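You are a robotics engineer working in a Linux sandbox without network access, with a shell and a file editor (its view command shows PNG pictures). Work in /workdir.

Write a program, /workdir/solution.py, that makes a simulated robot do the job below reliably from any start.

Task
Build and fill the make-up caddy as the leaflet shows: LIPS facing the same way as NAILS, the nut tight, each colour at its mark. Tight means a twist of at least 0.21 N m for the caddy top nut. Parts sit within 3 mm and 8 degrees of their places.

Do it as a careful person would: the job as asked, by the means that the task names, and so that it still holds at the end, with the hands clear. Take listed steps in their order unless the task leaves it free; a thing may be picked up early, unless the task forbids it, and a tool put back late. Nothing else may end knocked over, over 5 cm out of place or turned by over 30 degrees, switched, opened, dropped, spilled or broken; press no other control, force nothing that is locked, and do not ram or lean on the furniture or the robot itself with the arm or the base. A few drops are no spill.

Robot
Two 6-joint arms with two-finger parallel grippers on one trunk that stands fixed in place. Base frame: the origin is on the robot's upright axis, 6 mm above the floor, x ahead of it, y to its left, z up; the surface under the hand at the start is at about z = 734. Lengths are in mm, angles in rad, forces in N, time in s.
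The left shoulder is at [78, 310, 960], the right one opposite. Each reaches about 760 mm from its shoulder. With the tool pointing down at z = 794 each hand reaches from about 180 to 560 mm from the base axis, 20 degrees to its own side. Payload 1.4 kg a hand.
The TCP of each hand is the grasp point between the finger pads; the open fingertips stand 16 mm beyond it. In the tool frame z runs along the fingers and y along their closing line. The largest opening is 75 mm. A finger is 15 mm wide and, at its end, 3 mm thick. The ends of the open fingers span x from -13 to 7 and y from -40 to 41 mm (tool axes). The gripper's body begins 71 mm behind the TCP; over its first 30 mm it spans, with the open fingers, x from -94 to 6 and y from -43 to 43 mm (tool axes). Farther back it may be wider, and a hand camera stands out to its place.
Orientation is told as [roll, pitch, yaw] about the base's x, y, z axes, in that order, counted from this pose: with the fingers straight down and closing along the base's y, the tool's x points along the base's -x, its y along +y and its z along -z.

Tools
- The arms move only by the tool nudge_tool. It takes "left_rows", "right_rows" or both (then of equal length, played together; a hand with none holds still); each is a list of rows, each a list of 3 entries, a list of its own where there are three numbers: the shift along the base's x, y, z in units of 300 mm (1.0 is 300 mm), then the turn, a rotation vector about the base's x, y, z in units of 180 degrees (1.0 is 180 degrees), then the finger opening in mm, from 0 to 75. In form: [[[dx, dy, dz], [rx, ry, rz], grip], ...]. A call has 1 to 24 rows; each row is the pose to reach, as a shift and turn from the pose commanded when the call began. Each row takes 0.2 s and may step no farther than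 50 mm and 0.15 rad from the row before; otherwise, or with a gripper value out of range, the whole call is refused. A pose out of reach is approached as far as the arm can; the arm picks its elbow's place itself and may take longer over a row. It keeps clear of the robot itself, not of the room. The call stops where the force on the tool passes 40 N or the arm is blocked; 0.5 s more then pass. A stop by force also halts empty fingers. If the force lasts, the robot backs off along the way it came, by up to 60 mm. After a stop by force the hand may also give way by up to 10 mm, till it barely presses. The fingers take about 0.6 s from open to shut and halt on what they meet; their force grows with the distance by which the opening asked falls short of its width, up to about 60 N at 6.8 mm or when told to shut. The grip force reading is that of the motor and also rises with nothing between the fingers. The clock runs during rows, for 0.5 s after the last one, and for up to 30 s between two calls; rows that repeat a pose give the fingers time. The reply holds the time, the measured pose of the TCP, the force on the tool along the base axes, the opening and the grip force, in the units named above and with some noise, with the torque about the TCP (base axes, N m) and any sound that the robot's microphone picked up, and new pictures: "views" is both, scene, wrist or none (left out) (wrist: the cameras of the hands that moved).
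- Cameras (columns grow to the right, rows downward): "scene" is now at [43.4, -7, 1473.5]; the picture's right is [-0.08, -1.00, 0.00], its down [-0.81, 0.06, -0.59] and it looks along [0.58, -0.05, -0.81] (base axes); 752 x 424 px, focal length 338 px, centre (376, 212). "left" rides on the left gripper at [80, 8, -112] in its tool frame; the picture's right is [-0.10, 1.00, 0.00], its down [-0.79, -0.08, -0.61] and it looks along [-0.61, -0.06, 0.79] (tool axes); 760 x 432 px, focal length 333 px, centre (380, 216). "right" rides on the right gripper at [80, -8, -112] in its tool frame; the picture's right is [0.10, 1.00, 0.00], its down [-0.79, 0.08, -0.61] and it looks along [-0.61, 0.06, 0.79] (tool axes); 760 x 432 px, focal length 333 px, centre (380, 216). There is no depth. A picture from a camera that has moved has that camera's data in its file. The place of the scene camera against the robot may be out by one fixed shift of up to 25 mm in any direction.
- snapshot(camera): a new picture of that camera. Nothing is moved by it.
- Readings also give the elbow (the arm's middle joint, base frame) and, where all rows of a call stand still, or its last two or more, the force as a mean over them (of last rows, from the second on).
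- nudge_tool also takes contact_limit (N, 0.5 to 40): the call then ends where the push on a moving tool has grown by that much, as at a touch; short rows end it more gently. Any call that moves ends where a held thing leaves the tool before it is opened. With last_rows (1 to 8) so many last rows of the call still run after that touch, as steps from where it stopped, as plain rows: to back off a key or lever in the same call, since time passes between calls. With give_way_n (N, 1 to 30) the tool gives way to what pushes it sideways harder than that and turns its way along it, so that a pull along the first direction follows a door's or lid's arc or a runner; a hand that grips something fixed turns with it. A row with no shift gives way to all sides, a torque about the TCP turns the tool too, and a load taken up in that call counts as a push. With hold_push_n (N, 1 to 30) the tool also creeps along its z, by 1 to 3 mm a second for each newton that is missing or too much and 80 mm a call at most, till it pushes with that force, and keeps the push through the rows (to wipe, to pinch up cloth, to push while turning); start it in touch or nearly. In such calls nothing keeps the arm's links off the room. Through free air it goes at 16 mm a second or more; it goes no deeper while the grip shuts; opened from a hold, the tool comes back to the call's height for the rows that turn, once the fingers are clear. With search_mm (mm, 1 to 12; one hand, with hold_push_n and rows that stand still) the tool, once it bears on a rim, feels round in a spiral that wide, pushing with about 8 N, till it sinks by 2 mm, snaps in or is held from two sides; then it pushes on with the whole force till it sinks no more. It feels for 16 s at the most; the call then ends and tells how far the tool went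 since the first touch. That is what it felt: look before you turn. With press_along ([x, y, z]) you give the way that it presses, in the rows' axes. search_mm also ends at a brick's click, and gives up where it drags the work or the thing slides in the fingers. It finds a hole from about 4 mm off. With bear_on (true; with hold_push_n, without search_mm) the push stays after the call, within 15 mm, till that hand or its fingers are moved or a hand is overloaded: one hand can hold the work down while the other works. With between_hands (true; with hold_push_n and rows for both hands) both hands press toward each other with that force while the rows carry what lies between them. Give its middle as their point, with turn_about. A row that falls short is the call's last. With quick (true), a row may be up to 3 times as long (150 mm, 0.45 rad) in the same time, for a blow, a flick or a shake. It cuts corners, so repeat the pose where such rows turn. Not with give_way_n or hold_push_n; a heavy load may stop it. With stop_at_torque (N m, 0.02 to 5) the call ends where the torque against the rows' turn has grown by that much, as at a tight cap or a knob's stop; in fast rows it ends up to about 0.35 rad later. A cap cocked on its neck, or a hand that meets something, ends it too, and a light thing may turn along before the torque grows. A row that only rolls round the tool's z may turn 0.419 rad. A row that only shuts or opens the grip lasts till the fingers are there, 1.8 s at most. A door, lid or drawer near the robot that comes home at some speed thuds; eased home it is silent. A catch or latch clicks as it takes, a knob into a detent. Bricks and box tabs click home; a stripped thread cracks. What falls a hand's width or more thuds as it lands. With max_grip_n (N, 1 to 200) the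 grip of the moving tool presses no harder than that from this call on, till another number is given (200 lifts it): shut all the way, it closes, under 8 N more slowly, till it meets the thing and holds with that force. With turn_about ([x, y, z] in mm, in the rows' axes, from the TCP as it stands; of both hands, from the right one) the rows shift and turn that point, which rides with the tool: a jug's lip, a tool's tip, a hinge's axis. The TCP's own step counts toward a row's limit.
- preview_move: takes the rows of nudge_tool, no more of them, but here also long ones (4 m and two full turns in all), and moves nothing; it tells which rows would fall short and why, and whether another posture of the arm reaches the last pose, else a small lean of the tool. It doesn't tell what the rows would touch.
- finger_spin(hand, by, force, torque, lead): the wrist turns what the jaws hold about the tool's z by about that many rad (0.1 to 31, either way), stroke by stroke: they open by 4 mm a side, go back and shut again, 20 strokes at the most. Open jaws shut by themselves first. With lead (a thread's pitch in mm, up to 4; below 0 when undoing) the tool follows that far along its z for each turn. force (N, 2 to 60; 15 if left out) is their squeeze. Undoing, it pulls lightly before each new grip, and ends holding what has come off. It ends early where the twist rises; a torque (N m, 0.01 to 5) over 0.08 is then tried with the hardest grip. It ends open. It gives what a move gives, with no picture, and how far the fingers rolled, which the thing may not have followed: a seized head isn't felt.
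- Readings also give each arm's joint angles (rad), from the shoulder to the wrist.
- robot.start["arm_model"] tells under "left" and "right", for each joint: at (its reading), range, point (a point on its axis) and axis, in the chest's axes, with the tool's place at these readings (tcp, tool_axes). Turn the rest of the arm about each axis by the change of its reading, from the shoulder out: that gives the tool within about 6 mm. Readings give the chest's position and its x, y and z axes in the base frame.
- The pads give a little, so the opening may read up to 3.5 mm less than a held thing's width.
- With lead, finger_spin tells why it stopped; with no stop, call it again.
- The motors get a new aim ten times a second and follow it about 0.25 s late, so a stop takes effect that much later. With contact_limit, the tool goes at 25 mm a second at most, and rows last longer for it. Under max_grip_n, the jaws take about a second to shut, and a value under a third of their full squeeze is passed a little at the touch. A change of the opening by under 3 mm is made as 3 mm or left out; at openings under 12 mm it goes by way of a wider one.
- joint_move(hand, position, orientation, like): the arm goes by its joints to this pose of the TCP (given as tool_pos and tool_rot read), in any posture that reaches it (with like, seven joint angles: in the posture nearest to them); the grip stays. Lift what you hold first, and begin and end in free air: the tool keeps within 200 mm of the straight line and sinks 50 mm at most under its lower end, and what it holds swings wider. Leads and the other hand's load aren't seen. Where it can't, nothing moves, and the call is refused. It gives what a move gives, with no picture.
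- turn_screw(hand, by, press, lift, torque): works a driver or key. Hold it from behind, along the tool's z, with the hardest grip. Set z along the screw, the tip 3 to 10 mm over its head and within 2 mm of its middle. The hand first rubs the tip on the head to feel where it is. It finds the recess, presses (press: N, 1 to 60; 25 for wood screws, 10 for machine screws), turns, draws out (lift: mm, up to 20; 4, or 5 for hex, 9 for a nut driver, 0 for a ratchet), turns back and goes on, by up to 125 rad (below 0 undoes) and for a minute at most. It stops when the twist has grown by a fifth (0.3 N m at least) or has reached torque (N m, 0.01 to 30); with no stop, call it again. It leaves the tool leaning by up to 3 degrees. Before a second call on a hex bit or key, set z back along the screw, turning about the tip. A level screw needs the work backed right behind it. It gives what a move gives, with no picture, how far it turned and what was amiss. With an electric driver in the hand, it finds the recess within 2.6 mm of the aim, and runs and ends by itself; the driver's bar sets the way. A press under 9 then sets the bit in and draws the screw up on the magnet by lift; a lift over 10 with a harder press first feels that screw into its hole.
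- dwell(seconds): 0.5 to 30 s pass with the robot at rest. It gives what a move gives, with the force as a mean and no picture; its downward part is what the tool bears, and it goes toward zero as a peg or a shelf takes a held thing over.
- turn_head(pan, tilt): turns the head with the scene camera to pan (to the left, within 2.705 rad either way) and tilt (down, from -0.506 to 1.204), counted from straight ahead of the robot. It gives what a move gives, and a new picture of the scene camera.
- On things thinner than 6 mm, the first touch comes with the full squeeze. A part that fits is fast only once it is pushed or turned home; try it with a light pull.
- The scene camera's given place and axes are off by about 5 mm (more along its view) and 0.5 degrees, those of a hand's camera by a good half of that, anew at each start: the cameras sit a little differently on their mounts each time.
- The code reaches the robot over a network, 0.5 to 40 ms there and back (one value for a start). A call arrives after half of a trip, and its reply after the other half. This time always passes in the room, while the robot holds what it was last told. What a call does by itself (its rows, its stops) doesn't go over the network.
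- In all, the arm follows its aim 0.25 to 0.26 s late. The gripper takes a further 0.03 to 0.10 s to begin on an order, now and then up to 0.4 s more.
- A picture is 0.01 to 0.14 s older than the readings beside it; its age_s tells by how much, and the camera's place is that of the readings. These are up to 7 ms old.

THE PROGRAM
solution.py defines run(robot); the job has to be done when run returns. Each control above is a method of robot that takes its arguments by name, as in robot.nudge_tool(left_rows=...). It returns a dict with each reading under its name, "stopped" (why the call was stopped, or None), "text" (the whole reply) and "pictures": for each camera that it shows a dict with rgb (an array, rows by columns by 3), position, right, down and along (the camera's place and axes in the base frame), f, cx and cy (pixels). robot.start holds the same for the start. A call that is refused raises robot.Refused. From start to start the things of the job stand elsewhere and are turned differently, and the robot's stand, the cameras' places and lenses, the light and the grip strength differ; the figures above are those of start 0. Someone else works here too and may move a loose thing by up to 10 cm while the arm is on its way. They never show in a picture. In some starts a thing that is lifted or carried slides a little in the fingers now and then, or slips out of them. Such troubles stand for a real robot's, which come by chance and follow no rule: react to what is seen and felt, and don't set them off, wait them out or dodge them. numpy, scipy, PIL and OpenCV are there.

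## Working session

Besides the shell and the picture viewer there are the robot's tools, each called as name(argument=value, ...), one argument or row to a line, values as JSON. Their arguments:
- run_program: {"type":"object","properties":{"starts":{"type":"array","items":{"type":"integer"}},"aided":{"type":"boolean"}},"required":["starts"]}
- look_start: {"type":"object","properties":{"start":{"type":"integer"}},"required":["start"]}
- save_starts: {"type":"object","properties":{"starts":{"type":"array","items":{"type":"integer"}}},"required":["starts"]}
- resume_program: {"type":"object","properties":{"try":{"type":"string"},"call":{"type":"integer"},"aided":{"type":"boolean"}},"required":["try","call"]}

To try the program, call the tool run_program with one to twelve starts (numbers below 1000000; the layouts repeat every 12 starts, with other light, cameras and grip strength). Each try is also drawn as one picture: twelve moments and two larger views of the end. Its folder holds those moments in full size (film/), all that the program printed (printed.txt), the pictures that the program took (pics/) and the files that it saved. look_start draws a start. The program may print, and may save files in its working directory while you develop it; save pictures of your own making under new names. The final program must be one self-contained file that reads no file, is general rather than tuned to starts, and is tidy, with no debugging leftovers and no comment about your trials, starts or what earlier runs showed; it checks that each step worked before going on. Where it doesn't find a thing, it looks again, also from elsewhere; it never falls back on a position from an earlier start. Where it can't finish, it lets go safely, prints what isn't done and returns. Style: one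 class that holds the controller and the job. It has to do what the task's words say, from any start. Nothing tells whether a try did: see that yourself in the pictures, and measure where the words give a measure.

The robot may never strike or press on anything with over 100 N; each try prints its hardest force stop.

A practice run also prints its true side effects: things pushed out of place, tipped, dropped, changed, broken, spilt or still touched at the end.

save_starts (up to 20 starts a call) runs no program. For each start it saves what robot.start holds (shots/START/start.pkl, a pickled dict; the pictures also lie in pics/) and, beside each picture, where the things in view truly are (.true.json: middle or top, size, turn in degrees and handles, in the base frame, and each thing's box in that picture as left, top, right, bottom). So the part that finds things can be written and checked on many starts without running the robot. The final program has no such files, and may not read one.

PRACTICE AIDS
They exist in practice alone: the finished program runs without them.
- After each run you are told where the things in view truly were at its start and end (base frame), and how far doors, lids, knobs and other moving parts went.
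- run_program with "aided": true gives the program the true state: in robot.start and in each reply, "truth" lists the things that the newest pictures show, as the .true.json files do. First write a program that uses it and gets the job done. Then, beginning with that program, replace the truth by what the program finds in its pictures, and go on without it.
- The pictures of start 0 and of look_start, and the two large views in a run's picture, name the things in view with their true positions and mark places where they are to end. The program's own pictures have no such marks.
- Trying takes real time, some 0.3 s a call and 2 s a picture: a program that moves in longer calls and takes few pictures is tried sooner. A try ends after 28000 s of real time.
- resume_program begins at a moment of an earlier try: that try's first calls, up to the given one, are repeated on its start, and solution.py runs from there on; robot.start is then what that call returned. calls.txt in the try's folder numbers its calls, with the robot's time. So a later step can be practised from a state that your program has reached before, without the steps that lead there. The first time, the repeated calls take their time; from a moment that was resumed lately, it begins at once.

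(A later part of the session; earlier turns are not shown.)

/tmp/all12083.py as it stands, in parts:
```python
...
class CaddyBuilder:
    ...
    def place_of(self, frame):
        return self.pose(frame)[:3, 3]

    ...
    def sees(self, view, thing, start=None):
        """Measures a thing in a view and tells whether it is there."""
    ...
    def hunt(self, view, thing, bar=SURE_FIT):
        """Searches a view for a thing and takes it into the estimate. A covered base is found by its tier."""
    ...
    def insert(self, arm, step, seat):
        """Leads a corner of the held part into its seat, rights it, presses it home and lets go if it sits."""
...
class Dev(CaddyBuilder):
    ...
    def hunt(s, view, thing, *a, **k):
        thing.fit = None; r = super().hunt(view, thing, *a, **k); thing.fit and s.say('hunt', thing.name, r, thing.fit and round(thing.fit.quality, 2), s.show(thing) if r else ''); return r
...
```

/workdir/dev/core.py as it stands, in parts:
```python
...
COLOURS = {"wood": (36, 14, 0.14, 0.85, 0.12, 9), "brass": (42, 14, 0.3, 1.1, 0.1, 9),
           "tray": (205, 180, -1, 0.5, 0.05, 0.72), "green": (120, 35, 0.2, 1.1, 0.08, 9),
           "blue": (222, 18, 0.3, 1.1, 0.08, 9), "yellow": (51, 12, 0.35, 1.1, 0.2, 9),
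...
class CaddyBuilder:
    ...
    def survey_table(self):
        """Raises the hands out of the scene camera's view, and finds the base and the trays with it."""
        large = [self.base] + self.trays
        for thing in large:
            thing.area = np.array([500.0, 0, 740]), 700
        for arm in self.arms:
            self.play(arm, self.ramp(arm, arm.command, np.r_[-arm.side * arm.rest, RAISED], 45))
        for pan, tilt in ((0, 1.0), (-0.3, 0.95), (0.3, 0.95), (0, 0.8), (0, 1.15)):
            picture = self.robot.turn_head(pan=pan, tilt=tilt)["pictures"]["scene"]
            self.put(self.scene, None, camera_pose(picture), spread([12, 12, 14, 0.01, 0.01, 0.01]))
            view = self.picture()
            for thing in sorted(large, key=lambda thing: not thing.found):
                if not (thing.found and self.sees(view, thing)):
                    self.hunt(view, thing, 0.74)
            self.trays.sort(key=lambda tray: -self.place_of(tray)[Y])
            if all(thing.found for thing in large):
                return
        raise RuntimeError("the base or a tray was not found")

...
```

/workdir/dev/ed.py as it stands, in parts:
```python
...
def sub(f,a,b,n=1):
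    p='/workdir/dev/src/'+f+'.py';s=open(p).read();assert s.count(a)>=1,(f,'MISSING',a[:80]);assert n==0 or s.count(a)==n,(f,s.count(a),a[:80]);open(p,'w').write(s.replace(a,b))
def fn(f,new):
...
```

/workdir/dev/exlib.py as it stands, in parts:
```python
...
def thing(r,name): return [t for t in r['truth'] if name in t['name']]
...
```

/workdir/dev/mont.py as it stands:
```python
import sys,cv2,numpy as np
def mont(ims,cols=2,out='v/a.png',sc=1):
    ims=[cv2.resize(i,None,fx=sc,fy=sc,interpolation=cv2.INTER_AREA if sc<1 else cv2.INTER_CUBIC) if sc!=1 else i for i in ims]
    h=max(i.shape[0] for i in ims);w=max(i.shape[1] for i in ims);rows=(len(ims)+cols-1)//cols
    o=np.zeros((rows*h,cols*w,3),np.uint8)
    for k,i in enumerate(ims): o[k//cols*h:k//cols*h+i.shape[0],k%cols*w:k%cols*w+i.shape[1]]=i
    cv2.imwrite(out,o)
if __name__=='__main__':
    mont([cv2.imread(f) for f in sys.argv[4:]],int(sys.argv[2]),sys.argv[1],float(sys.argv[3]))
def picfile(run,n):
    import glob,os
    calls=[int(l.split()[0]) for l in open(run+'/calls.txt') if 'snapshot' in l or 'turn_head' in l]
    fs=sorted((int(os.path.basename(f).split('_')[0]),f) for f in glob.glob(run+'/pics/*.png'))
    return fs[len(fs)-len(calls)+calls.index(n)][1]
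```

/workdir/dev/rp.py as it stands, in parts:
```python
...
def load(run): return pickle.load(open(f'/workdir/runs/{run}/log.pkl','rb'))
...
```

```bash
cd /workdir; cat dev/src/p9.py dev/src/wrap.py; cat dev/w.sh
```

```text
    # ------------------------------------------------------------ setbacks

    def free_spots(self, thing, stances):
        """Poses for a thing on bare table, the handiest first."""
        radius, boxes, table = thing.shape.size / 2, self.obstacles(without=[thing]), self.pose(self.table)
        disc = np.c_[level(np.vstack([ring(radius - 5), ring(radius / 2)]), 12), np.zeros(32)]
        left, right = (self.place_of(tray)[Y] for tray in self.trays)

        def cost(spot):
            crowded = norm(spot[:3, 3] - self.place_of(self.base)) < 155 + radius
            return (min(abs(norm(spot[:2, 3] - arm.shoulder.pose[:2, 3]) - 380) for arm in self.arms)
                    + 0.3 * norm(spot[:3, 3] - self.place_of(thing)) + 100 * crowded
                    - 8 * box_distance(boxes, shift(z=18) @ spot, disc))

        spots = [table @ shift(x, y) for x, y in product(range(270, 601, 30), np.arange(right, left, 30))]
        spots = sorted((spot for spot in spots if box_distance(boxes, spot, disc) > 11), key=cost)
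        rests = [shift(*-apply(stance, thing.shape.centre)[:2]) @ resting(thing.shape, stance) for stance in stances]
        return [spot @ turn(Z, yaw * DEG) @ rest
                for spot, yaw, rest in product(spots[:6] + spots[6::1 + len(spots) // 16], range(0, 360, 20), rests)]

    def landing(self, thing, spot, hold):
        """The tool's pose for letting go at a spot. The nut may tip the last bit, to keep the hand off the table."""
        pose = spot @ hold
        if thing is self.nut and tilt_of(pose @ DOWN) > 30 * DEG:
            righting = 13 * DEG * unit(np.cross(UP, pose[:3, Z]))
            pose = shift(z=2) @ turn_about(apply(spot, thing.shape.centre), righting) @ pose
        tips = apply(pose, level(rectangle(11, min(thing.shape.size, 80), 1.5), 16))
        return shift(z=max(0.0, self.place_of(self.table)[Z] + 2 - tips[:, Z].min())) @ pose

    def landings(self, arm, thing, hold, width, spots):
        """The spots where a thing can be let go from a hold, as (cost, number), the best first."""
        boxes, poses = self.obstacles(without=[thing]), [self.landing(thing, spot, hold) for spot in spots]
        costs = [(self.effort(arm, pose, boxes, min(width + 12, 75)) + 2 * k / len(spots), k)
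                 for k, pose in enumerate(poses)
                 if pose[Z, Z] < -0.35 and self.solve(arm, shift(z=30) @ pose, 0.1) is not None]
        return sorted(entry for entry in costs if entry[0] < math.inf)

    def set_down(self, arm, spots):
        """Puts the held thing down on the handiest of the spots. Tells whether one was in reach."""
        thing = arm.held
        options = self.landings(arm, thing, inverse(thing.pose), arm.gap, spots)
        if not options:
            return False
        spot = spots[options[0][1]]

        def over(height):
            return self.column(arm, self.landing(thing, spot, inverse(thing.pose)), [height])[0]

        self.engage(arm)
        self.travel(arm, over(25))
        self.watch(arm)
        self.glide(arm, [over(6)])
        self.settle(arm, over(6), 1.5)
        self.watch(arm)
        self.work(arm, spot[:3, 3], [(over(0), -1.8 * UP, 14)])
        self.release(arm, self.table, spot, arm.grasp.width + 12, 2)
        thing.found = False
        return True

    def lose(self, thing):
        """Notes that a thing must be looked for, round the place where it was last held."""
        if thing.parent is not self.table:
            thing.area = self.place_of(thing), 220
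        thing.found = thing.known = False
        self.put(thing, self.table, self.pose(thing), spread(np.zeros(6)))

    def free_hands(self):
        for arm in self.arms:
            thing = arm.held
            if thing and not self.holds(arm):
                arm.held = None
                self.lose(thing)
            elif thing:
                attitude = shift(*-thing.pose[:3, 3]) @ thing.pose
                as_held = [pointing((0, 0, 0), 0, tilt * DEG) @ attitude for tilt in (0, 30, 55)]
                if not any(self.set_down(arm, self.free_spots(thing, stances))
                           for stances in ([IDENTITY], lying(thing.kind), as_held)):
                    raise RuntimeError("there is no place to set it down")

    def helps(self, step, spot, at_once):
        """Whether a part at a spot could be righted further or, if it stands, be taken (to its seat at once)."""
        picks = self.picks(step.thing, spot)
        if has_fallen(spot):
            return sum(tilt_of(grasp.pose @ DOWN) < tilt_of(spot) - 35 * DEG for _, _, grasp in picks) > 3
        if at_once:
            return self.way_in(step, picks).cost < 2 * AWKWARD
        return any(cost < 1.5 * AWKWARD for cost, _, _ in picks)

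    def way_in(self, step, picks):
        goals = [self.pose(step.holder) @ seat for seat in step.seats]
        return self.plan(picks, goals, self.obstacles(without=[step.thing]), step.thing.kind)

    def restage(self, step, picks):
        """Moves a part to where it can be taken in a better way. Tells whether there is such a place."""
        thing, distinct = step.thing, {}
        for cost, arm, grasp in picks:
            distinct.setdefault((arm.name, grasp.width, *grasp.pose[:3, :3].round(2).flat), (cost, arm, grasp))
        fallen = has_fallen(self.pose(thing))
        for stances in ([IDENTITY], lying(thing.kind), [DOWN] * (thing is self.nut))[:3 if fallen else 1]:
            spots, ways = self.free_spots(thing, stances), {}
            options = ([(cost + more, number, arm, grasp)
                        for more, number in self.landings(arm, thing, grasp.pose, grasp.width, spots)]
                       for cost, arm, grasp in distinct.values())
            for _, number, arm, grasp in sorted(sum(islice(filter(None, options), 25), []), key=lambda way: way[0]):
                ways.setdefault(number, (arm, grasp))
            for at_once, (number, (arm, grasp)) in product((True, False)[:1 + fallen], islice(ways.items(), 80)):
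                if self.helps(step, spots[number], at_once):
                    if self.take(arm, thing, grasp):
                        self.lift(arm)
                        self.set_down(arm, spots[number:number + 1])
                    return True
        return False

    def shove(self, thing):
        """Draws a part that cannot be gripped to where it can. Tells whether there is a way to."""
        pose, boxes, balls = self.pose(thing), self.obstacles(without=[thing]), shape_balls(thing.shape)
        top = np.r_[apply(pose, thing.shape.centre)[:2], self.top_of(thing)]
        tools = [(arm, pointing(top, yaw * DEG, tilt * DEG) @ shift(-2, 0, -16), tilt / 30)
                 for arm, yaw, tilt in product(self.arms, range(0, 360, 20), range(-30, 61, 15))]
        room, best = min(5.0, box_distance(boxes, shift(z=8) @ pose, balls) - 1), Record(gain=len(self.picks(thing)))
        for way in np.vstack([ring(distance, corners=12) for distance in (35, 80)]):
            moves = [shift(*share * way) for share in np.linspace(0, 1, 5)]
            if min(box_distance(boxes, shift(z=8) @ move @ pose, balls) for move in moves) > room:
                costs = [cost + sum(self.effort(arm, move @ tool, boxes, 0) for move in moves[::2])
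                         for arm, tool, cost in tools]
                gain = len(self.picks(thing, moves[-1] @ pose)) if min(costs) < math.inf else 0
                if gain > best.gain:
                    best = Record(gain=gain, start=tools[np.argmin(costs)][:2], move=moves[-1])
        if hasattr(best, "move"):
            self.drag(*best.start, thing, best.move)
        return hasattr(best, "move")

    def drag(self, arm, tool, thing, move):
        """Presses the shut fingertips on a thing and slides it along."""
        tip = apply(tool, 16 * UP)
        self.engage(arm)
        self.grip(arm, 0)
        if self.travel(arm, *self.column(arm, tool, [15])):
            self.glide(arm, [shift(z=4) @ tool])
            self.work(arm, tip, [(tool, -3 * UP, 8), (move @ tool, -3 * UP + 2 * unit(move[:3, 3]), 16)])
            self.relax(arm)
            self.rise(arm, 30)

    def dislodge(self, thing):
        """Shoves a part that no grip suits, or turns the base under it. It is then looked for afresh."""
        centre = apply(self.pose(thing), thing.shape.centre)
        thing.duds += 3 * [centre]
        moved = self.shove(thing) or self.support(thing, centre[None])[0] == BASE_TOP and self.turn_base(QUARTER)
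        self.lose(thing)
        if not moved:
            raise RuntimeError("it cannot be taken where it seems to be")

    # ------------------------------------------------------------ the job

    def sits(self, step):
        """Checks by eye that a part is in its seat; if it is not seen there at all, it counts as fallen."""
        thing, arm, seen = step.thing, next(arm for arm in self.arms if arm.busy), False
        views = [(arm, None, 0), (self.other(arm), None, 0), *product([arm], (0, 100, -100), (0, 60, -60))]
        for eye, aside, yaw in views:
            if aside is None or self.point_at(arm, (self.pose(thing) @ shift(y=aside))[:3, 3], 170, yaw * DEG):
                self.loosen(thing, spread([1, 1, 2, 0.04, 0.04, 0.02]) * (aside is not None))
                self.look(eye)
                self.locate(self.base)
                thing.pose[Z, 3] = max(thing.pose[Z, 3], step.seats[0][Z, 3])
                seen |= self.in_sight(thing)
                if (self.in_sight(thing) and self.is_near(step, 2.5, 2.8)
                        and not edge_on(thing, thing.fit.pose, 0.15 if aside else 0.3)):
                    return True
        if not seen:
            self.lose(thing)
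        return False

    def attempt(self, step, last):
        """Tries a step once, or prepares it. Tells whether the step is done."""
        thing = step.thing
        self.free_hands()
        self.locate(self.base)
        self.locate(thing)
        picks = self.picks(thing)
        way = self.way_in(step, picks)
        awkward = picks and way.cost > picks[0][0] + AWKWARD
        if awkward and not (last or has_fallen(self.pose(thing))) and self.bring_base():
            return False
        if way.cost > 3 * AWKWARD and self.restage(step, picks):
            return False
        if way.cost == math.inf:
            self.dislodge(thing)
            return False
        on_post = thing is self.nut and thing.parent is self.base
        if not self.take(way.arm, thing, way.grasp):
            return False
        if not on_post:
            self.lift(way.arm)
        if thing is self.nut:
            return (on_post or self.start_nut(way.arm, step)) and self.tighten(way.arm, step) and self.sits(step)
        return self.insert(way.arm, step, step.seats[way.goal]) and self.sits(step)

    def complete(self, step):
        troubles = []
        for count in range(20):
            try:
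                step.done = self.attempt(step, count % 4 == 3)
            except RuntimeError as trouble:
                troubles.append(str(trouble))
                if troubles.count(str(trouble)) > 3:
                    raise RuntimeError(f"{step.thing.name}: {trouble}") from None
            if step.done:
                return
        raise RuntimeError(f"the {step.thing.name} could not be put in")

    def run(self):
        try:
            self.survey()
            self.steps = self.list_steps()
            self.bring_base()
            for step in self.steps:
                self.complete(step)
            print("The caddy is built and filled.")
        except (RuntimeError, self.robot.Refused) as trouble:
            missing = ", ".join(step.thing.name for step in self.steps if not step.done)
            print(f"Stopped: {trouble}. Not done: {missing or 'all steps'}.")
        try:
            self.free_hands()
            for arm in self.arms:
                if arm.busy:
                    self.park(arm)
        except (RuntimeError, self.robot.Refused) as trouble:
            print(f"The hands could not be cleared: {trouble}.")


def run(robot):
    CaddyBuilder(robot).run()


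# ======== development wrapper
import pickle, time, traceback, copy
np.set_printoptions(precision=1, suppress=True, linewidth=200)
OUT = open('out.txt', 'w', buffering=1)
class Tap:
    def __init__(s, robot):
        s._r = robot; s.start = robot.start if len(robot.start.get('pictures') or ()) == 3 else pickle.load(open('/workdir/shots/0/start.pkl', 'rb')); s.Refused = robot.Refused; s.n = 0; s.log = []; s.t = 0; s.truth = robot.start.get('truth'); s.last = robot.start
    def __getattr__(s, name):
        def f(**k):
            s.n += 1
            r = getattr(s._r, name)(**k); s.t = r.get('t', s.t)
            if r.get('pictures'): s.truth = r.get('truth'); s.pic = list(r['pictures'].values())[0]
            else: s.last = r
            s.log.append((s.n, name, k, {a: b for a, b in r.items() if a not in ('pictures',)}))
            odd = {a: b for a, b in r.items() if b and not (a.startswith(('left_', 'right_', 'chest', 'head', 'stops so', 'stopped in')) or 'joints allow' in a or a in ('text', 't', 'pictures', 'truth'))}
            if odd: print(f'!! {s.n} {name}', str(odd)[:300], file=OUT)
            return r
        return f
class Dev(CaddyBuilder):
    def __init__(s, robot):
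        s.events = []; super().__init__(Tap(robot)); s.t0 = time.process_time()
    def state(s):
        sh = {id(t.shape): t.kind for t in s.things}
        return copy.deepcopy({k: v for k, v in s.__dict__.items() if k not in ('robot', 'events')}, sh)
    def say(s, *a):
        print(f'[{s.robot.n} t{s.robot.t:.0f}]', *a, file=OUT)
    def picture(s, arm=None):
        v = super().picture(arm); v.n = s.robot.n
        s.events.append(('pic', v.n, v.camera.name, {k: x for k, x in s.robot.pic.items() if k != 'rgb'}, s.state(), s.robot.truth))
        return v
    def measure(s, view, frame, shape, colour, blockers, start=None):
        e = s.relative(view.camera, frame); f = super().measure(view, frame, shape, colour, blockers, start)
        l = outline(view, shape, f.pose if f else e, blockers)
        s.events.append(('fit', view.n, frame.name, f and f.quality, l.pixels.astype(np.float32)))
        if f:
            d = to_twist(inverse(e @ shift(*shape.centre)) @ f.pose @ shift(*shape.centre))
            s.say(f'  . {view.camera.name[0]} {frame.name:16s} q{f.quality:.2f} e{f.edges:.2f} p{f.paint:.2f} sh{f.share:.2f} s{f.surprise:.1f} d{norm(d[:3]):.1f} r{norm(d[3:]) / DEG:.1f}', '' if f.quality > GOOD_FIT else 'BAD')
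        return f
    def hunt(s, view, thing, *a, **k):
        thing.fit = None; r = super().hunt(view, thing, *a, **k); thing.fit and s.say('hunt', thing.name, r, thing.fit and round(thing.fit.quality, 2), s.show(thing) if r else ''); return r
    def err(s, arm, pose):
        P = s.pose(arm.tool); return f'{P[:3, 3] - pose[:3, 3]} {to_twist(P @ inverse(pose))[3:] / DEG}'
    def glide(s, arm, poses, *a, **k):
        r = super().glide(arm, poses, *a, **k); s.say('  glide', s.err(arm, poses[-1])); return r
    def shake(s, arm, command, *a, **k):
        P = s.tool_at(arm, command); r = super().shake(arm, command, *a, **k); s.say('  shake', s.err(arm, P), (arm.command - arm.q) * 1e3); return r
    def take(s, arm, thing, grasp):
        s.say('TAKE', thing.name, arm.name, s.show(thing), 'tilt', round(180 - tilt_of(grasp.pose) / DEG), grasp.pose[:3, 3]); r = super().take(arm, thing, grasp); s.say('TOOK', r, arm.gap, arm.q); return r
    def show(s, t):
        P = s.pose(t); return f'{P[:3, 3]} yaw {yaw_of(P) / DEG:.1f} tilt {tilt_of(P) / DEG:.1f}'
def run(robot):
    d = Dev(robot); w0 = time.strftime('%X')
    try: d.run()
    except Exception: print(traceback.format_exc())
    finally:
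        d.events.append(('end', d.robot.n, d.state())); d.say('cpu', round(time.process_time() - d.t0), w0, time.strftime('%X'))
        pickle.dump((d.events, d.robot.log), open('log.pkl', 'wb'))
def _off(s, st): e = s.offset(st); return f'{e[:3]} {e[3:] / DEG}'
def _wrap(name, after=None, before=None):
    def f(s, *a, **k):
        before and before(s, *a, **k); r = getattr(CaddyBuilder, name)(s, *a, **k); after and after(s, r, *a, **k); return r
    setattr(Dev, name, f)
def _cur(s): return next((x for x in getattr(s, 'steps', []) if not x.done), None)
_wrap('watch', lambda s, r, arm, both=False: s.say('WATCH', _off(s, _cur(s)), 'inhand', to_twist(arm.held.pose @ arm.grasp.pose) * [1, 1, 1, 57, 57, 57], arm.gap))
_wrap('work', lambda s, r, arm, *a: s.say('WORK', r, _off(s, _cur(s)) if arm.held is not s.base else (s.err(arm, a[1][0][0]), a[1][0][1], round(a[2], 2)), 'F', s.robot.last[arm.name + '_contact_force']))
_wrap('hover', None, lambda s, arm, st, seat, signs, tol: s.say('HOVER', st.thing.name, signs))
_wrap('insert', lambda s, r, arm, st, seat: s.say('INSERTED', st.thing.name, r))
def _allow(s, view, arm):
    c = np.trace(s.covariance); CaddyBuilder.allow_for_slip(s, view, arm)
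    if np.trace(s.covariance) > c: s.say('UPSET', arm.held.name, view.camera.name)
Dev.allow_for_slip = _allow
def resume(s, run, n):
    ev = pickle.load(open(f'/workdir/runs/{run}/log.pkl', 'rb'))[0]; sh = {t.kind: t.shape for t in s.things}
    st = ev[-1][2] if n == ev[-1][1] else [e for e in ev if e[0] == 'pic' and e[1] == n][0][4]
    s.__dict__.update(st); s.robot.n = n; s.t0 = time.process_time()
    for t in s.things: t.shape = sh[t.kind]
    s.fences = [fences(s.pose(t), a.side) for a, t in zip(s.arms, s.trays)]
_wrap('sits', lambda s, r, st: s.say('SITS', st.thing.name, r, st.thing.fit and round(st.thing.fit.quality, 2), _off(s, st)))
_wrap('resists', lambda s, r, arm: s.say('RESISTS', r, s.robot.last[arm.name + '_ft_torque'], (arm.command - arm.q) * 1e3, arm.gap))
_wrap('stroke', lambda s, r, arm, st, c: s.say('STROKE', r, len(c), s.robot.last[arm.name + '_ft_torque'], round((arm.command - arm.q)[5] * 1e3), s.offset(st)[:3]))
_wrap('best_turn', lambda s, r, steps: s.say('TURN', round(r / DEG), s.show(s.base)))
_wrap('check_ends', lambda s, r, v, t: s.say('  ends', t.name, round(t.ends), s.pose(t)[:3, 2]))
_wrap('lose', None, lambda s, t: s.say('LOST', t.name, s.show(t)))
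_wrap('restage', lambda s, r, *a: s.say('RESTAGED', r), lambda s, st, p: s.say('RESTAGE', st.thing.name, len(p)))
_wrap('set_down', None, lambda s, arm, sp: s.say('SETDOWN', arm.held.name))
_wrap('survey', lambda s, r: s.say('SURVEYED'))
def _attempt(s, st, last):
    try: return CaddyBuilder.attempt(s, st, last)
    except Exception as e: s.say('SETBACK', st.thing.name, e, [f.name for f in traceback.extract_tb(e.__traceback__) if f.name != 'f'][2:]); raise
Dev.attempt = _attempt
_wrap('drag', None, lambda s, arm, tool, t, move: s.say('DRAG', t.name, s.show(t), move[:2, 3], round(tilt_of(tool @ DOWN) / DEG)))
_wrap('dislodge', None, lambda s, t: s.say('DISLODGE', t.name, s.show(t)))
#!/bin/bash
# w.sh run from to [pattern]
awk -v a=$2 -v b=$3 '{n=($1=="!!")?$2:substr($1,2); if (n+0>=a && n+0<=b) print}' /workdir/runs/$1/out.txt | grep -E "${4:-^!!|\] [A-Zh]}" | sed -E 's/ t[0-9]+\]/]/; s/ +/ /g; s/\[ /[/g; s/ \]/]/g' | cut -c1-${W:-150}
```

```bash
cd /workdir; cat dev/ed.py; python3 - <<'E'
import sys; sys.path.insert(0,'/workdir/dev')
from ed import *
sub('p2','(205, 180, -1, 0.5, 0.05, 0.72)','(205, 180, -1, 0.5, 0.05, 0.8)')
sub('p5','''                if not (thing.found and self.sees(view, thing)):
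                    self.hunt(view, thing, 0.74)''','''                thing.area = (self.place_of(self.base), 450) if self.base.found else (np.array([500.0, 0, 740]), 700)
                if not (thing.found and self.sees(view, thing)):
                    self.hunt(view, thing, 0.74)''')
sub('p5','''        for thing in large:
            thing.area = np.array([500.0, 0, 740]), 700
''','')
E
dev/w.sh 028_start86 60 330 '^!!|\] [A-Z]' | cut -c1-170
```

```text
import re
def sub(f,a,b,n=1):
    p='/workdir/dev/src/'+f+'.py';s=open(p).read();assert s.count(a)>=1,(f,'MISSING',a[:80]);assert n==0 or s.count(a)==n,(f,s.count(a),a[:80]);open(p,'w').write(s.replace(a,b))
def fn(f,new):
    """replace the def with the same name and indent"""
    p='/workdir/dev/src/'+f+'.py';s=open(p).read();new=new.strip('\n');m=re.match(r'( *)def (\w+)\(',new);ind,name=m.groups()
    a=re.search(r'^'+ind+'def '+name+r'\(',s,re.M).start();e=re.compile(r'\n+(?= {0,%d}[^ \n])|\n*\Z'%len(ind)).search(s,a+1).start()
    open(p,'w').write(s[:a]+new+s[e:])
def rm(f,name,ind='    '):
    p='/workdir/dev/src/'+f+'.py';s=open(p).read()
    a=re.search(r'^'+ind+'def '+name+r'\(',s,re.M).start();e=re.compile(r'\n+(?= {0,%d}[^ \n])|\n*\Z'%len(ind)).search(s,a+1).end()
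    open(p,'w').write(s[:a]+s[e:])
[62] TOOK True 11.9 [0.8 0.9 1.5 0.3 2.4 1.]
[63] WORK True ('[10.7 0.1 0.4] [-0.4 -0.9 -0.]', array([0. , 0. , 2.5]), np.float64(0.0)) F [6.9, -3.6, -1.8]
[64] WORK True ('[8.2 0.5 -0.3] [0. -0.9 0.]', array([-2.3, 0.1, 2.5]), np.float64(0.0)) F [2.4, 2.0, 0.1]
[65] WORK True ('[6.5 0.1 -0.5] [-0.2 -0.5 0.2]', array([-4.1, -0. , 2.5]), np.float64(-0.0)) F [5.4, -1.0, 0.4]
[66] WORK True ('[6.1 0.5 -1.2] [-0. 0.1 -0.1]', array([-5.5, -0. , 2.5]), np.float64(-0.02)) F [6.7, -1.3, -0.8]
[67] WORK True ('[2. -0.1 -1.9] [-0.1 0.5 -0.1]', array([-6.7, -0.1, 2.5]), np.float64(-0.02)) F [5.6, -1.3, -1.0]
[68] WORK True ('[0. -0.3 -2.1] [-0.2 0.7 0.1]', array([-7. , -0.1, 2.5]), np.float64(-0.01)) F [6.4, -1.4, -0.1]
[69] WORK True ('[-1.4 -0.2 -2.1] [-0.2 0.8 0.1]', array([-6.9, -0. , 2.5]), np.float64(-0.02)) F [5.0, 1.0, 1.3]
!! 70 nudge_tool {'left hand out of reach, approached as far as the arm can': "row 2 (row 2: the arm would meet the robot's body; short by 4.0 mm and 
[70] WORK False ('[13.3 -1.5 -2.3] [-0.1 0.9 0.1]', array([-6.4, 0.1, 2.5]), np.float64(-0.03)) F [5.3, 0.8, 1.5]
!! 73 nudge_tool {'left hand out of reach, approached as far as the arm can': "row 1 (row 1: the arm would meet the robot's body; short by 9.0 mm and 
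[75] TURN 0 [356.4 20.7 732.8] yaw -157.4 tilt 0.0
[75] TAKE divider left [397. 365.5 738.4] yaw -83.8 tilt 0.1 tilt 0 [-16. 0. 70.]
[85] TOOK True 5.1 [-0.1 0.4 2. 0.7 1.6 -1.5]
[87] WATCH [-214.8 -304.8 23.] [-0.6 -0.4 73.2] inhand [-0.1 -0. -3.1 -0. -0.1 0.] 5.1
[87] HOVER divider [1 -1]
[90] WATCH [10.8 -2.6 131.] [0.6 -0. -0.5] inhand [-0.2 0. -2.9 0.2 -0.1 0.4] 5.1
[93] WATCH [9.5 0.8 51.9] [0.5 4.1 -0.1] inhand [0.4 0.2 -3.8 0.4 -0.6 0.] 5.1
[97] WATCH [0.4 -4.2 17.2] [-0.5 4.9 -0.3] inhand [0.4 0.2 -3.8 0.4 -0.6 0.] 5.1
[100] WATCH [-2.2 -5.6 17.6] [-0.7 5.2 -0.3] inhand [0.4 0.2 -3.8 0.4 -0.6 0.] 5.1
[103] WATCH [-3.2 -7.7 17.1] [-1.1 5. -0.1] inhand [0.4 0.2 -3.8 0.4 -0.6 0.] 5.1
[105] WORK True [-1.5 -6.9 12.1] [-0.6 0.4 -0.] F [-0.5, 2.8, 10.1]
[106] WATCH [-3.6 -7.3 13.5] [-0.5 0.5 0.1] inhand [0.4 0.2 -3.8 0.4 -0.6 0.] 5.1
[108] HOVER divider [1 1]
[111] WATCH [4.4 -10. 114.2] [-1.9 -0. -0.6] inhand [0.3 0.2 -3.8 0.5 -0.9 -0.2] 5.1
[114] WATCH [4.5 -5.2 46.5] [-0.6 3.3 -0.2] inhand [0.5 0.3 -3.9 0.5 -1.9 -0.1] 5.1
[118] WATCH [-2.1 -8. 17.2] [-0.9 4.9 -0.2] inhand [0.5 0.3 -3.9 0.5 -1.9 -0.2] 5.1
[121] WATCH [-2.3 -7.8 17.4] [-0.9 5.2 -0.5] inhand [0.5 0.3 -3.9 0.5 -1.9 -0.2] 5.1
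[124] WATCH [-2.7 -9.3 17.4] [-1.3 5.1 -0.3] inhand [0.5 0.3 -3.9 0.5 -1.9 -0.1] 5.1
[126] WORK True [-0.7 -7. 12.2] [-0.6 0.4 -0.2] F [-2.2, 1.5, 12.1]
[127] WATCH [-2.8 -7.4 13.6] [-0.6 0.6 -0.] inhand [0.5 0.3 -3.9 0.5 -1.9 -0.2] 5.1
[129] HOVER divider [-1 -1]
[132] WATCH [4.9 -9.6 113.1] [-1.9 -0.6 -0.6] inhand [0.5 0.3 -3.9 0.6 -2.2 -0.3] 5.1
[135] WATCH [4.2 -6.6 47.4] [-0.7 -5.8 0.5] inhand [0.7 0.4 -3.9 0.8 -3.2 -0.5] 5.1
[139] WATCH [5.8 -6. 16.7] [-0.7 -5.1 -0.] inhand [0.7 0.4 -3.9 0.8 -3.2 -0.5] 5.1
[142] WATCH [5.5 -6.5 16.5] [-1.1 -4.8 -0.2] inhand [0.7 0.4 -3.9 0.8 -3.2 -0.5] 5.1
[145] WATCH [5.7 -6.7 16.6] [-0.9 -5. 0.] inhand [0.7 0.4 -3.9 0.8 -3.2 -0.5] 5.1
[147] WORK True [-0.9 -8.3 12.6] [-0.9 0.1 0.2] F [-0.5, 1.4, 12.6]
[148] WATCH [-3.4 -8.5 13.7] [-0.9 0.5 0.4] inhand [0.7 0.4 -3.9 0.8 -3.2 -0.5] 5.1
[150] HOVER divider [-1 1]
[153] WATCH [6.8 -11. 111.1] [-2.3 -0.5 -1.9] inhand [0.6 0.5 -3.7 0.8 -3.3 0.1] 5.1
[156] WATCH [6.6 -6.4 47.2] [-0.9 -6.3 -0.3] inhand [1. 0.6 -3.6 0.9 -4. -0.1] 5.1
[160] WATCH [8. -8. 16.8] [-0.9 -5.4 -0.2] inhand [1. 0.6 -3.6 0.9 -4. -0.1] 5.1
[163] WATCH [6.3 -9.2 16.5] [-0.9 -5. -0.] inhand [1. 0.6 -3.6 0.9 -4. -0.1] 5.1
[166] WATCH [5.9 -9.5 16.6] [-1.1 -5. -0.2] inhand [1. 0.6 -3.6 0.9 -4. -0.1] 5.1
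[168] WORK True [1.1 -0.7 0.3] [0.1 -0.1 -0.4] F [0.2, 0.3, 7.0]
[169] WORK True [0.8 -0.7 -0.1] [-0. 0. -0.3] F [-0.3, -0.2, 5.8]
[170] WATCH [-1. -0.3 0.5] [0.1 0.1 -0.1] inhand [1.1 0.6 -3.6 0.9 -4. -0.1] 5.1
[173] INSERTED divider True
[175] SITS divider True 0.9 [-0.3 0. 2.2] [1.7 1.3 1.9]
[175] TAKE divider left [432.2 369.5 738.1] yaw -83.9 tilt 0.3 tilt 10 [-15.9 0. 69.3]
[189] TOOK True 5.1 [-0.2 0.5 1.8 0.8 1.4 -1.6]
[191] WATCH [145.5 296.8 21.5] [-0.7 1.2 -107.2] inhand [-0.1 -0.1 -2.8 0. 0. -0.1] 5.1
[191] HOVER divider [1 -1]
[194] WATCH [-16. 4.5 126.9] [0.6 4.5 -0.6] inhand [0.6 0. -3.3 0.2 0.7 -0.2] 5.1
[197] UPSET divider right
[197] WATCH [-19.7 0. 99.9] [-2.5 34.9 -0.5] inhand [-9.8 -0. -2.6 0. 29.5 -0.] 5.4
[202] WATCH [-1.4 -9.9 24.7] [-1.7 4.8 0.4] inhand [-9.8 -0. -2.6 0. 29.5 -0.] 5.1
[205] WATCH [-0.7 -10.4 24.8] [-2.4 4.4 0.3] inhand [-9.8 -0. -2.5 0. 29.5 -0.] 5.1
[208] WATCH [-0.4 -10.5 24.4] [-2.5 4.5 0.3] inhand [-9.8 -0. -2.5 0. 29.5 -0.] 5.1
[210] WORK True [10.5 1.4 7.5] [0.2 -1.7 0.2] F [4.3, -0.9, 6.5]
[211] WATCH [12.6 0.4 8.6] [-0.1 -2.1 0.4] inhand [-9.8 -0. -2.5 0. 29.5 -0.] 5.1
[213] HOVER divider [0 0]
[216] UPSET divider right
[216] WATCH [-4.9 28.9 98.4] [7.3 4. -2.7] inhand [-9.9 -0.4 1.9 0.3 31.2 -0.2] 5.1
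[219] WATCH [-14.5 29.8 35.3] [6.4 3.6 -0.7] inhand [-10.2 -0.6 2.2 0.1 31.7 -0.3] 5.1
[223] WATCH [-5.6 36.3 16.5] [7.6 0.3 -1.3] inhand [-10.2 -0.7 2.3 -0.2 31.8 -0.] 5.1
[226] WATCH [-6.6 35.8 16.3] [7. 1.3 -0.5] inhand [-10.1 -0.8 2.5 -0.3 32. 0.] 5.1
[229] WATCH [-7. 36.3 16.2] [7.1 1.5 -0.1] inhand [-10.1 -0.9 2.7 -0.3 32.2 0.1] 5.1
[231] WORK True [-6.9 34.2 14.3] [7. 0.6 -0.5] F [-8.6, 8.5, 19.9]
[232] WATCH [-5.8 36.3 15.7] [7.4 0.6 -0.6] inhand [-10.1 -1. 2.8 -0.4 32.4 0.1] 5.1
[234] HOVER divider [0 0]
[237] UPSET divider right
[237] WATCH [-32.1 7.1 97.6] [1.9 21.3 0.3] inhand [-11.4 -0.9 6.2 -0.2 50.1 -0.1] 5.1
[240] UPSET divider right
[240] WATCH [-15.5 10.4 54.] [2.4 14.3 1.] inhand [-17.2 -0.8 7.2 -0.1 63.8 0.] 5.1
[244] WATCH [16.2 -1.4 46.6] [-1.4 -5.9 1.6] inhand [-17.2 -0.8 7.2 -0.1 63.8 0.] 5.1
[247] WATCH [16.4 -0. 49.] [-1. -6.7 1.4] inhand [-17.2 -0.8 7.2 -0.2 63.8 0.] 5.1
[250] WATCH [18.1 0.1 49.1] [-1.3 -7. 1.4] inhand [-17.2 -0.8 7.2 -0.2 63.8 0.] 5.1
[252] WORK True [16.1 0.4 43.5] [-0.2 -6.8 0.9] F [-2.2, 4.5, 28.4]
[253] WATCH [17.8 0.4 47.3] [-0.3 -7.5 1.2] inhand [-17.2 -0.8 7.2 -0.2 63.8 0.] 5.1
[255] HOVER divider [0 0]
[258] UPSET divider right
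[258] WATCH [-5.5 10.5 87.7] [5.4 -7.8 -1.7] inhand [-16.3 -0.6 -3.5 -0.2 51.8 0.2] 5.1
[261] UPSET divider right
[261] WATCH [3.1 6.4 58.5] [2.9 -11. -1.5] inhand [-8.3 -0.7 -7.8 -0.3 44.6 0.1] 5.1
[265] WATCH [10.6 0.3 23.2] [-0.4 -3. 0.2] inhand [-8.4 -0.7 -7.8 -0.3 44.6 0.1] 5.1
[268] WATCH [10.1 1.4 22.1] [-0.1 -2.2 0.8] inhand [-8.4 -0.7 -7.8 -0.3 44.6 0.1] 5.1
[271] WATCH [10.3 1.7 22.1] [-0.3 -2.3 1.3] inhand [-8.4 -0.7 -7.8 -0.3 44.6 0.1] 5.1
[273] WORK True [11.2 2. 21.5] [0.8 -3.5 0.1] F [1.2, 2.4, 17.7]
[274] WATCH [13.7 3. 22.9] [1. -4.5 -0.4] inhand [-8. 0.3 -7.6 -0.2 43.9 0.7] 5.1
[276] HOVER divider [0 0]
[279] WATCH [-20.5 23.7 87.4] [7.1 4.9 -1.] inhand [-8. 0.2 -7.3 0.3 43.8 0.2] 5.1
[282] WATCH [-8.4 14.6 49.4] [4.1 0.4 -0.7] inhand [-8.2 0.1 -6.8 0.4 43.6 0.1] 5.1
[286] WATCH [5. 1.3 23.8] [0.7 -1.7 0.1] inhand [-8.2 0.1 -6.8 0.4 43.6 0.1] 5.1
[289] WATCH [6.8 0.9 22.6] [0.1 -1.8 0.4] inhand [-8.2 0.1 -6.8 0.4 43.6 0.1] 5.1
[292] WATCH [7.4 0.9 22.] [-0.1 -1.8 0.6] inhand [-8.2 0.1 -6.8 0.4 43.6 0.1] 5.1
[294] WORK True [13.5 2. 19.8] [0.6 -3.9 0.7] F [2.4, 1.7, 18.0]
[295] WATCH [14.6 1.8 21.5] [0.5 -4.2 0.7] inhand [-8.2 0.1 -6.8 0.4 43.6 0.1] 5.1
[297] HOVER divider [0 0]
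[300] WATCH [-16.9 25.2 83.9] [7.4 4.7 -0.7] inhand [-8.5 -0. -6.4 0.2 43.3 0.1] 5.1
[303] WATCH [-3.8 9.9 46.6] [2.3 -0. -0.6] inhand [-8.6 0. -5.6 0.4 43. -0.1] 5.1
[307] WATCH [7.8 1.9 23.4] [0.3 -2.3 0.3] inhand [-8.6 0. -5.5 0.4 43. -0.1] 5.1
[310] WATCH [8. 2.7 22.2] [0.4 -1.8 0.7] inhand [-8.6 0. -5.5 0.4 43. -0.1] 5.1
[313] WATCH [9.1 2.4 22.3] [0.1 -2.3 0.8] inhand [-8.6 0. -5.5 0.4 43. -0.1] 5.1
[315] WORK True [13.1 2.7 20.5] [0.9 -3.9 0.2] F [1.9, 3.4, 18.6]
[316] WATCH [14.7 3.2 22.5] [1. -4.8 -0.2] inhand [-8.5 0.3 -5.8 0.5 42.4 0.3] 5.1
[318] INSERTED divider False
[318] SETDOWN divider
!! 320 nudge_tool {'left hand out of reach, approached as far as the arm can': "row 1 (row 1: the arm would meet the robot's body; short by 39.0 mm an
[321] WATCH [-160.7 -221.1 56.1] [0.1 2.1 -27.5] inhand [-8.5 0.3 -5.4 0.5 42.3 -0.] 5.1
!! 322 nudge_tool {'left hand out of reach, approached as far as the arm can': "row 1 (row 1: the arm would meet the robot's body; short by 17.0 mm an
!! 323 nudge_tool {'left hand out of reach, approached as far as the arm can': "row 1 (row 1: the arm would meet the robot's body; short by 21.0 mm an
!! 324 nudge_tool {'left hand out of reach, approached as far as the arm can': "row 1 (row 1: the arm would meet the robot's body; short by 20.0 mm an
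[325] WATCH [-160. -221.5 56.1] [0.2 2.1 -27.4] inhand [-8.8 0.3 -5.1 0.4 42.3 -0.] 5.1
!! 326 nudge_tool {'left hand out of reach, approached as far as the arm can': "row 1 (row 1: the arm would meet the robot's body; short by 9.0 mm and
[326] WORK False [-155.7 -222.4 57.7] [0.1 1.9 -27.] F [0.0, -0.9, 1.6]
!! 329 nudge_tool {'left hand out of reach, approached as far as the arm can': "row 1 (row 1: the arm would meet the robot's body; short by 9.0 mm and
```

```bash
cd /workdir; W=220 dev/w.sh 028_start86 91 128 'glide|shake|WATCH|^!!' ; python3 - <<'E'
import pickle,sys
sys.path.insert(0,'/workdir/dev')
from rp import *
ev,log=load('028_start86')
for n,name,k,r in log:
    if n in (94,95,96,98,99,101,102,221,222): print(n,name,{a:b for a,b in r.items() if a not in('truth','text') and not a.startswith(('right','chest','head'))})
E
```

```text
[93] WATCH [9.5 0.8 51.9] [0.5 4.1 -0.1] inhand [0.4 0.2 -3.8 0.4 -0.6 0.] 5.1
[94] glide [-10. -1.8 -2.6] [0. 0.2 -0.6]
[95] shake [-8.9 -0.8 -3.7] [0.3 0.1 -0.6] [-19.8 30. -71.9 49.9 -24. 14.3]
[96] shake [-5.9 2.4 -3.9] [0.4 0.3 -0.3] [-21. 32.9 -73.8 56.5 -22.4 13.2]
[97] WATCH [0.4 -4.2 17.2] [-0.5 4.9 -0.3] inhand [0.4 0.2 -3.8 0.4 -0.6 0.] 5.1
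[98] shake [-4.5 5.5 -4.2] [1.2 0.6 -0.1] [-19.5 29.6 -65.7 43.8 -23.9 12.8]
[99] shake [-4.2 4.5 -3.5] [0.7 0.2 -0.2] [-20.8 34.7 -74. 52.4 -25.2 12.2]
[100] WATCH [-2.2 -5.6 17.6] [-0.7 5.2 -0.3] inhand [0.4 0.2 -3.8 0.4 -0.6 0.] 5.1
[101] shake [-4.1 4. -4.1] [0.7 0.2 -0.3] [-22.4 34.7 -71.4 56.5 -26.5 12.3]
[102] shake [-4. 6.3 -4.3] [0.9 0.5 -0.] [-19.6 36.3 -72.8 51.2 -26. 11.4]
[103] WATCH [-3.2 -7.7 17.1] [-1.1 5. -0.1] inhand [0.4 0.2 -3.8 0.4 -0.6 0.] 5.1
[106] WATCH [-3.6 -7.3 13.5] [-0.5 0.5 0.1] inhand [0.4 0.2 -3.8 0.4 -0.6 0.] 5.1
[108] glide [-4.7 5.6 -7.8] [1.1 0.7 0.]
[111] WATCH [4.4 -10. 114.2] [-1.9 -0. -0.6] inhand [0.3 0.2 -3.8 0.5 -0.9 -0.2] 5.1
[114] WATCH [4.5 -5.2 46.5] [-0.6 3.3 -0.2] inhand [0.5 0.3 -3.9 0.5 -1.9 -0.1] 5.1
[115] glide [-5.4 5. -5.1] [0.7 1. -0.1]
[116] shake [-4.6 4. -4.] [0.7 0.5 -0.3] [-21.9 37.1 -70.1 53.6 -23.5 11.2]
[117] shake [-3.8 4.7 -4.2] [0.8 0.5 -0.2] [-20.6 37. -69.6 52.9 -22.9 12.8]
[118] WATCH [-2.1 -8. 17.2] [-0.9 4.9 -0.2] inhand [0.5 0.3 -3.9 0.5 -1.9 -0.2] 5.1
[119] shake [-3.8 4.3 -4.] [0.7 0.4 -0.] [-20.7 37.1 -68.6 53.6 -22.2 9.1]
[120] shake [-3.8 4.8 -3.8] [1. 0.1 -0.4] [-22.8 38.5 -71.6 54.2 -28.1 12.2]
[121] WATCH [-2.3 -7.8 17.4] [-0.9 5.2 -0.5] inhand [0.5 0.3 -3.9 0.5 -1.9 -0.2] 5.1
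[122] shake [-3.6 5.4 -4.1] [0.9 0.5 -0.2] [-20.5 38.4 -69.4 50.6 -26.8 13.2]
[123] shake [-4. 5.5 -3.9] [1.2 0.5 -0.2] [-21. 36.2 -65.1 43.7 -29.2 12.7]
[124] WATCH [-2.7 -9.3 17.4] [-1.3 5.1 -0.3] inhand [0.5 0.3 -3.9 0.5 -1.9 -0.1] 5.1
[127] WATCH [-2.8 -7.4 13.6] [-0.6 0.6 -0.] inhand [0.5 0.3 -3.9 0.5 -1.9 -0.2] 5.1
94 nudge_tool {'stopped': None, 't': 161.5, 'left_tool_pos': [308.1, 2.0, 833.0], 'left_tool_rot': [0.016, 0.103, -2.726], 'left_contact_force': [0.4, -0.2, -0.6], 'left_ft_torque': [0.0, -0.02, 0.03], 'left_finger_gap': 5.1, 'left_grip_force': 58.3, 'left_joint angles': [1.033, 0.515, 0.0, 1.801, 0.798, 1.672, -1.696], 'left_elbow': [137.0, 171.1, 1190.0], "left joints allow a turn about the tool's z of": [0.349, -3.84]}
95 nudge_tool {'stopped': None, 't': 165.4, 'left_tool_pos': [309.1, 3.1, 831.0], 'left_tool_rot': [0.012, 0.107, -2.726], 'left_contact_force': [-0.1, -0.1, -0.2], 'left_ft_torque': [0.02, 0.03, 0.01], 'left_finger_gap': 5.1, 'left_grip_force': 57.7, 'left_joint angles': [1.03, 0.52, 0.0, 1.801, 0.794, 1.674, -1.698], 'left_elbow': [138.0, 170.0, 1189.1], "left joints allow a turn about the tool's z of": [0.349, -3.84]}
96 nudge_tool {'stopped': None, 't': 169.4, 'left_tool_pos': [312.2, 6.5, 830.7], 'left_tool_rot': [0.009, 0.103, -2.721], 'left_contact_force': [-0.7, -0.9, -0.1], 'left_ft_torque': [0.01, -0.04, 0.04], 'left_finger_gap': 5.1, 'left_grip_force': 58.1, 'left_joint angles': [1.018, 0.52, 0.0, 1.803, 0.796, 1.672, -1.707], 'left_elbow': [138.9, 171.0, 1188.9], "left joints allow a turn about the tool's z of": [0.349, -3.84]}
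98 nudge_tool {'stopped': None, 't': 173.5, 'left_tool_pos': [313.4, 9.5, 830.4], 'left_tool_rot': [-0.007, 0.106, -2.721], 'left_contact_force': [0.6, 0.2, 0.5], 'left_ft_torque': [0.02, -0.01, 0.04], 'left_finger_gap': 5.1, 'left_grip_force': 57.7, 'left_joint angles': [1.012, 0.525, 0.0, 1.794, 0.813, 1.677, -1.709], 'left_elbow': [141.0, 171.0, 1188.0], "left joints allow a turn about the tool's z of": [0.175, -3.84]}
99 nudge_tool {'stopped': None, 't': 177.4, 'left_tool_pos': [313.8, 8.5, 831.0], 'left_tool_rot': [0.004, 0.108, -2.721], 'left_contact_force': [-0.7, 1.5, -1.0], 'left_ft_torque': [-0.01, -0.01, 0.01], 'left_finger_gap': 5.1, 'left_grip_force': 58.5, 'left_joint angles': [1.012, 0.52, 0.0, 1.803, 0.801, 1.677, -1.71], 'left_elbow': [139.9, 172.1, 1189.0], "left joints allow a turn about the tool's z of": [0.175, -3.84]}
101 nudge_tool {'stopped': None, 't': 181.6, 'left_tool_pos': [314.1, 8.2, 830.6], 'left_tool_rot': [0.004, 0.105, -2.723], 'left_contact_force': [0.5, -0.3, -0.3], 'left_ft_torque': [-0.04, 0.02, 0.0], 'left_finger_gap': 5.1, 'left_grip_force': 58.5, 'left_joint angles': [1.012, 0.522, 0.0, 1.801, 0.801, 1.676, -1.712], 'left_elbow': [140.0, 171.0, 1189.0], "left joints allow a turn about the tool's z of": [0.175, -3.84]}
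102 nudge_tool {'stopped': None, 't': 185.5, 'left_tool_pos': [313.9, 10.4, 830.4], 'left_tool_rot': [-0.002, 0.105, -2.72], 'left_contact_force': [-0.3, 1.7, 0.3], 'left_ft_torque': [0.01, -0.02, 0.03], 'left_finger_gap': 5.1, 'left_grip_force': 58.4, 'left_joint angles': [1.009, 0.522, 0.0, 1.803, 0.806, 1.676, -1.71], 'left_elbow': [141.2, 172.0, 1188.9], "left joints allow a turn about the tool's z of": [0.175, -3.84]}
221 nudge_tool {'stopped': None, 't': 447.5, 'left_tool_pos': [349.6, 56.6, 824.8], 'left_tool_rot': [0.175, -0.729, 0.305], 'left_contact_force': [-0.4, -0.7, 5.5], 'left_ft_torque': [0.21, -0.01, -0.02], 'left_finger_gap': 5.1, 'left_grip_force': 57.7, 'left_joint angles': [0.916, 0.531, 0.0, 1.859, 0.67, 2.314, 1.257], 'left_elbow': [153.1, 177.9, 1188.2], "left joints allow a turn about the tool's z of": [3.491, -0.698]}
222 nudge_tool {'stopped': None, 't': 451.7, 'left_tool_pos': [352.5, 53.9, 825.1], 'left_tool_rot': [0.136, -0.731, 0.342], 'left_contact_force': [-4.1, 3.6, 6.2], 'left_ft_torque': [-0.07, -0.22, -0.23], 'left_finger_gap': 5.1, 'left_grip_force': 58.0, 'left_joint angles': [0.911, 0.524, 0.0, 1.866, 0.646, 2.306, 1.264], 'left_elbow': [153.0, 179.8, 1188.8], "left joints allow a turn about the tool's z of": [3.491, -0.698]}
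```

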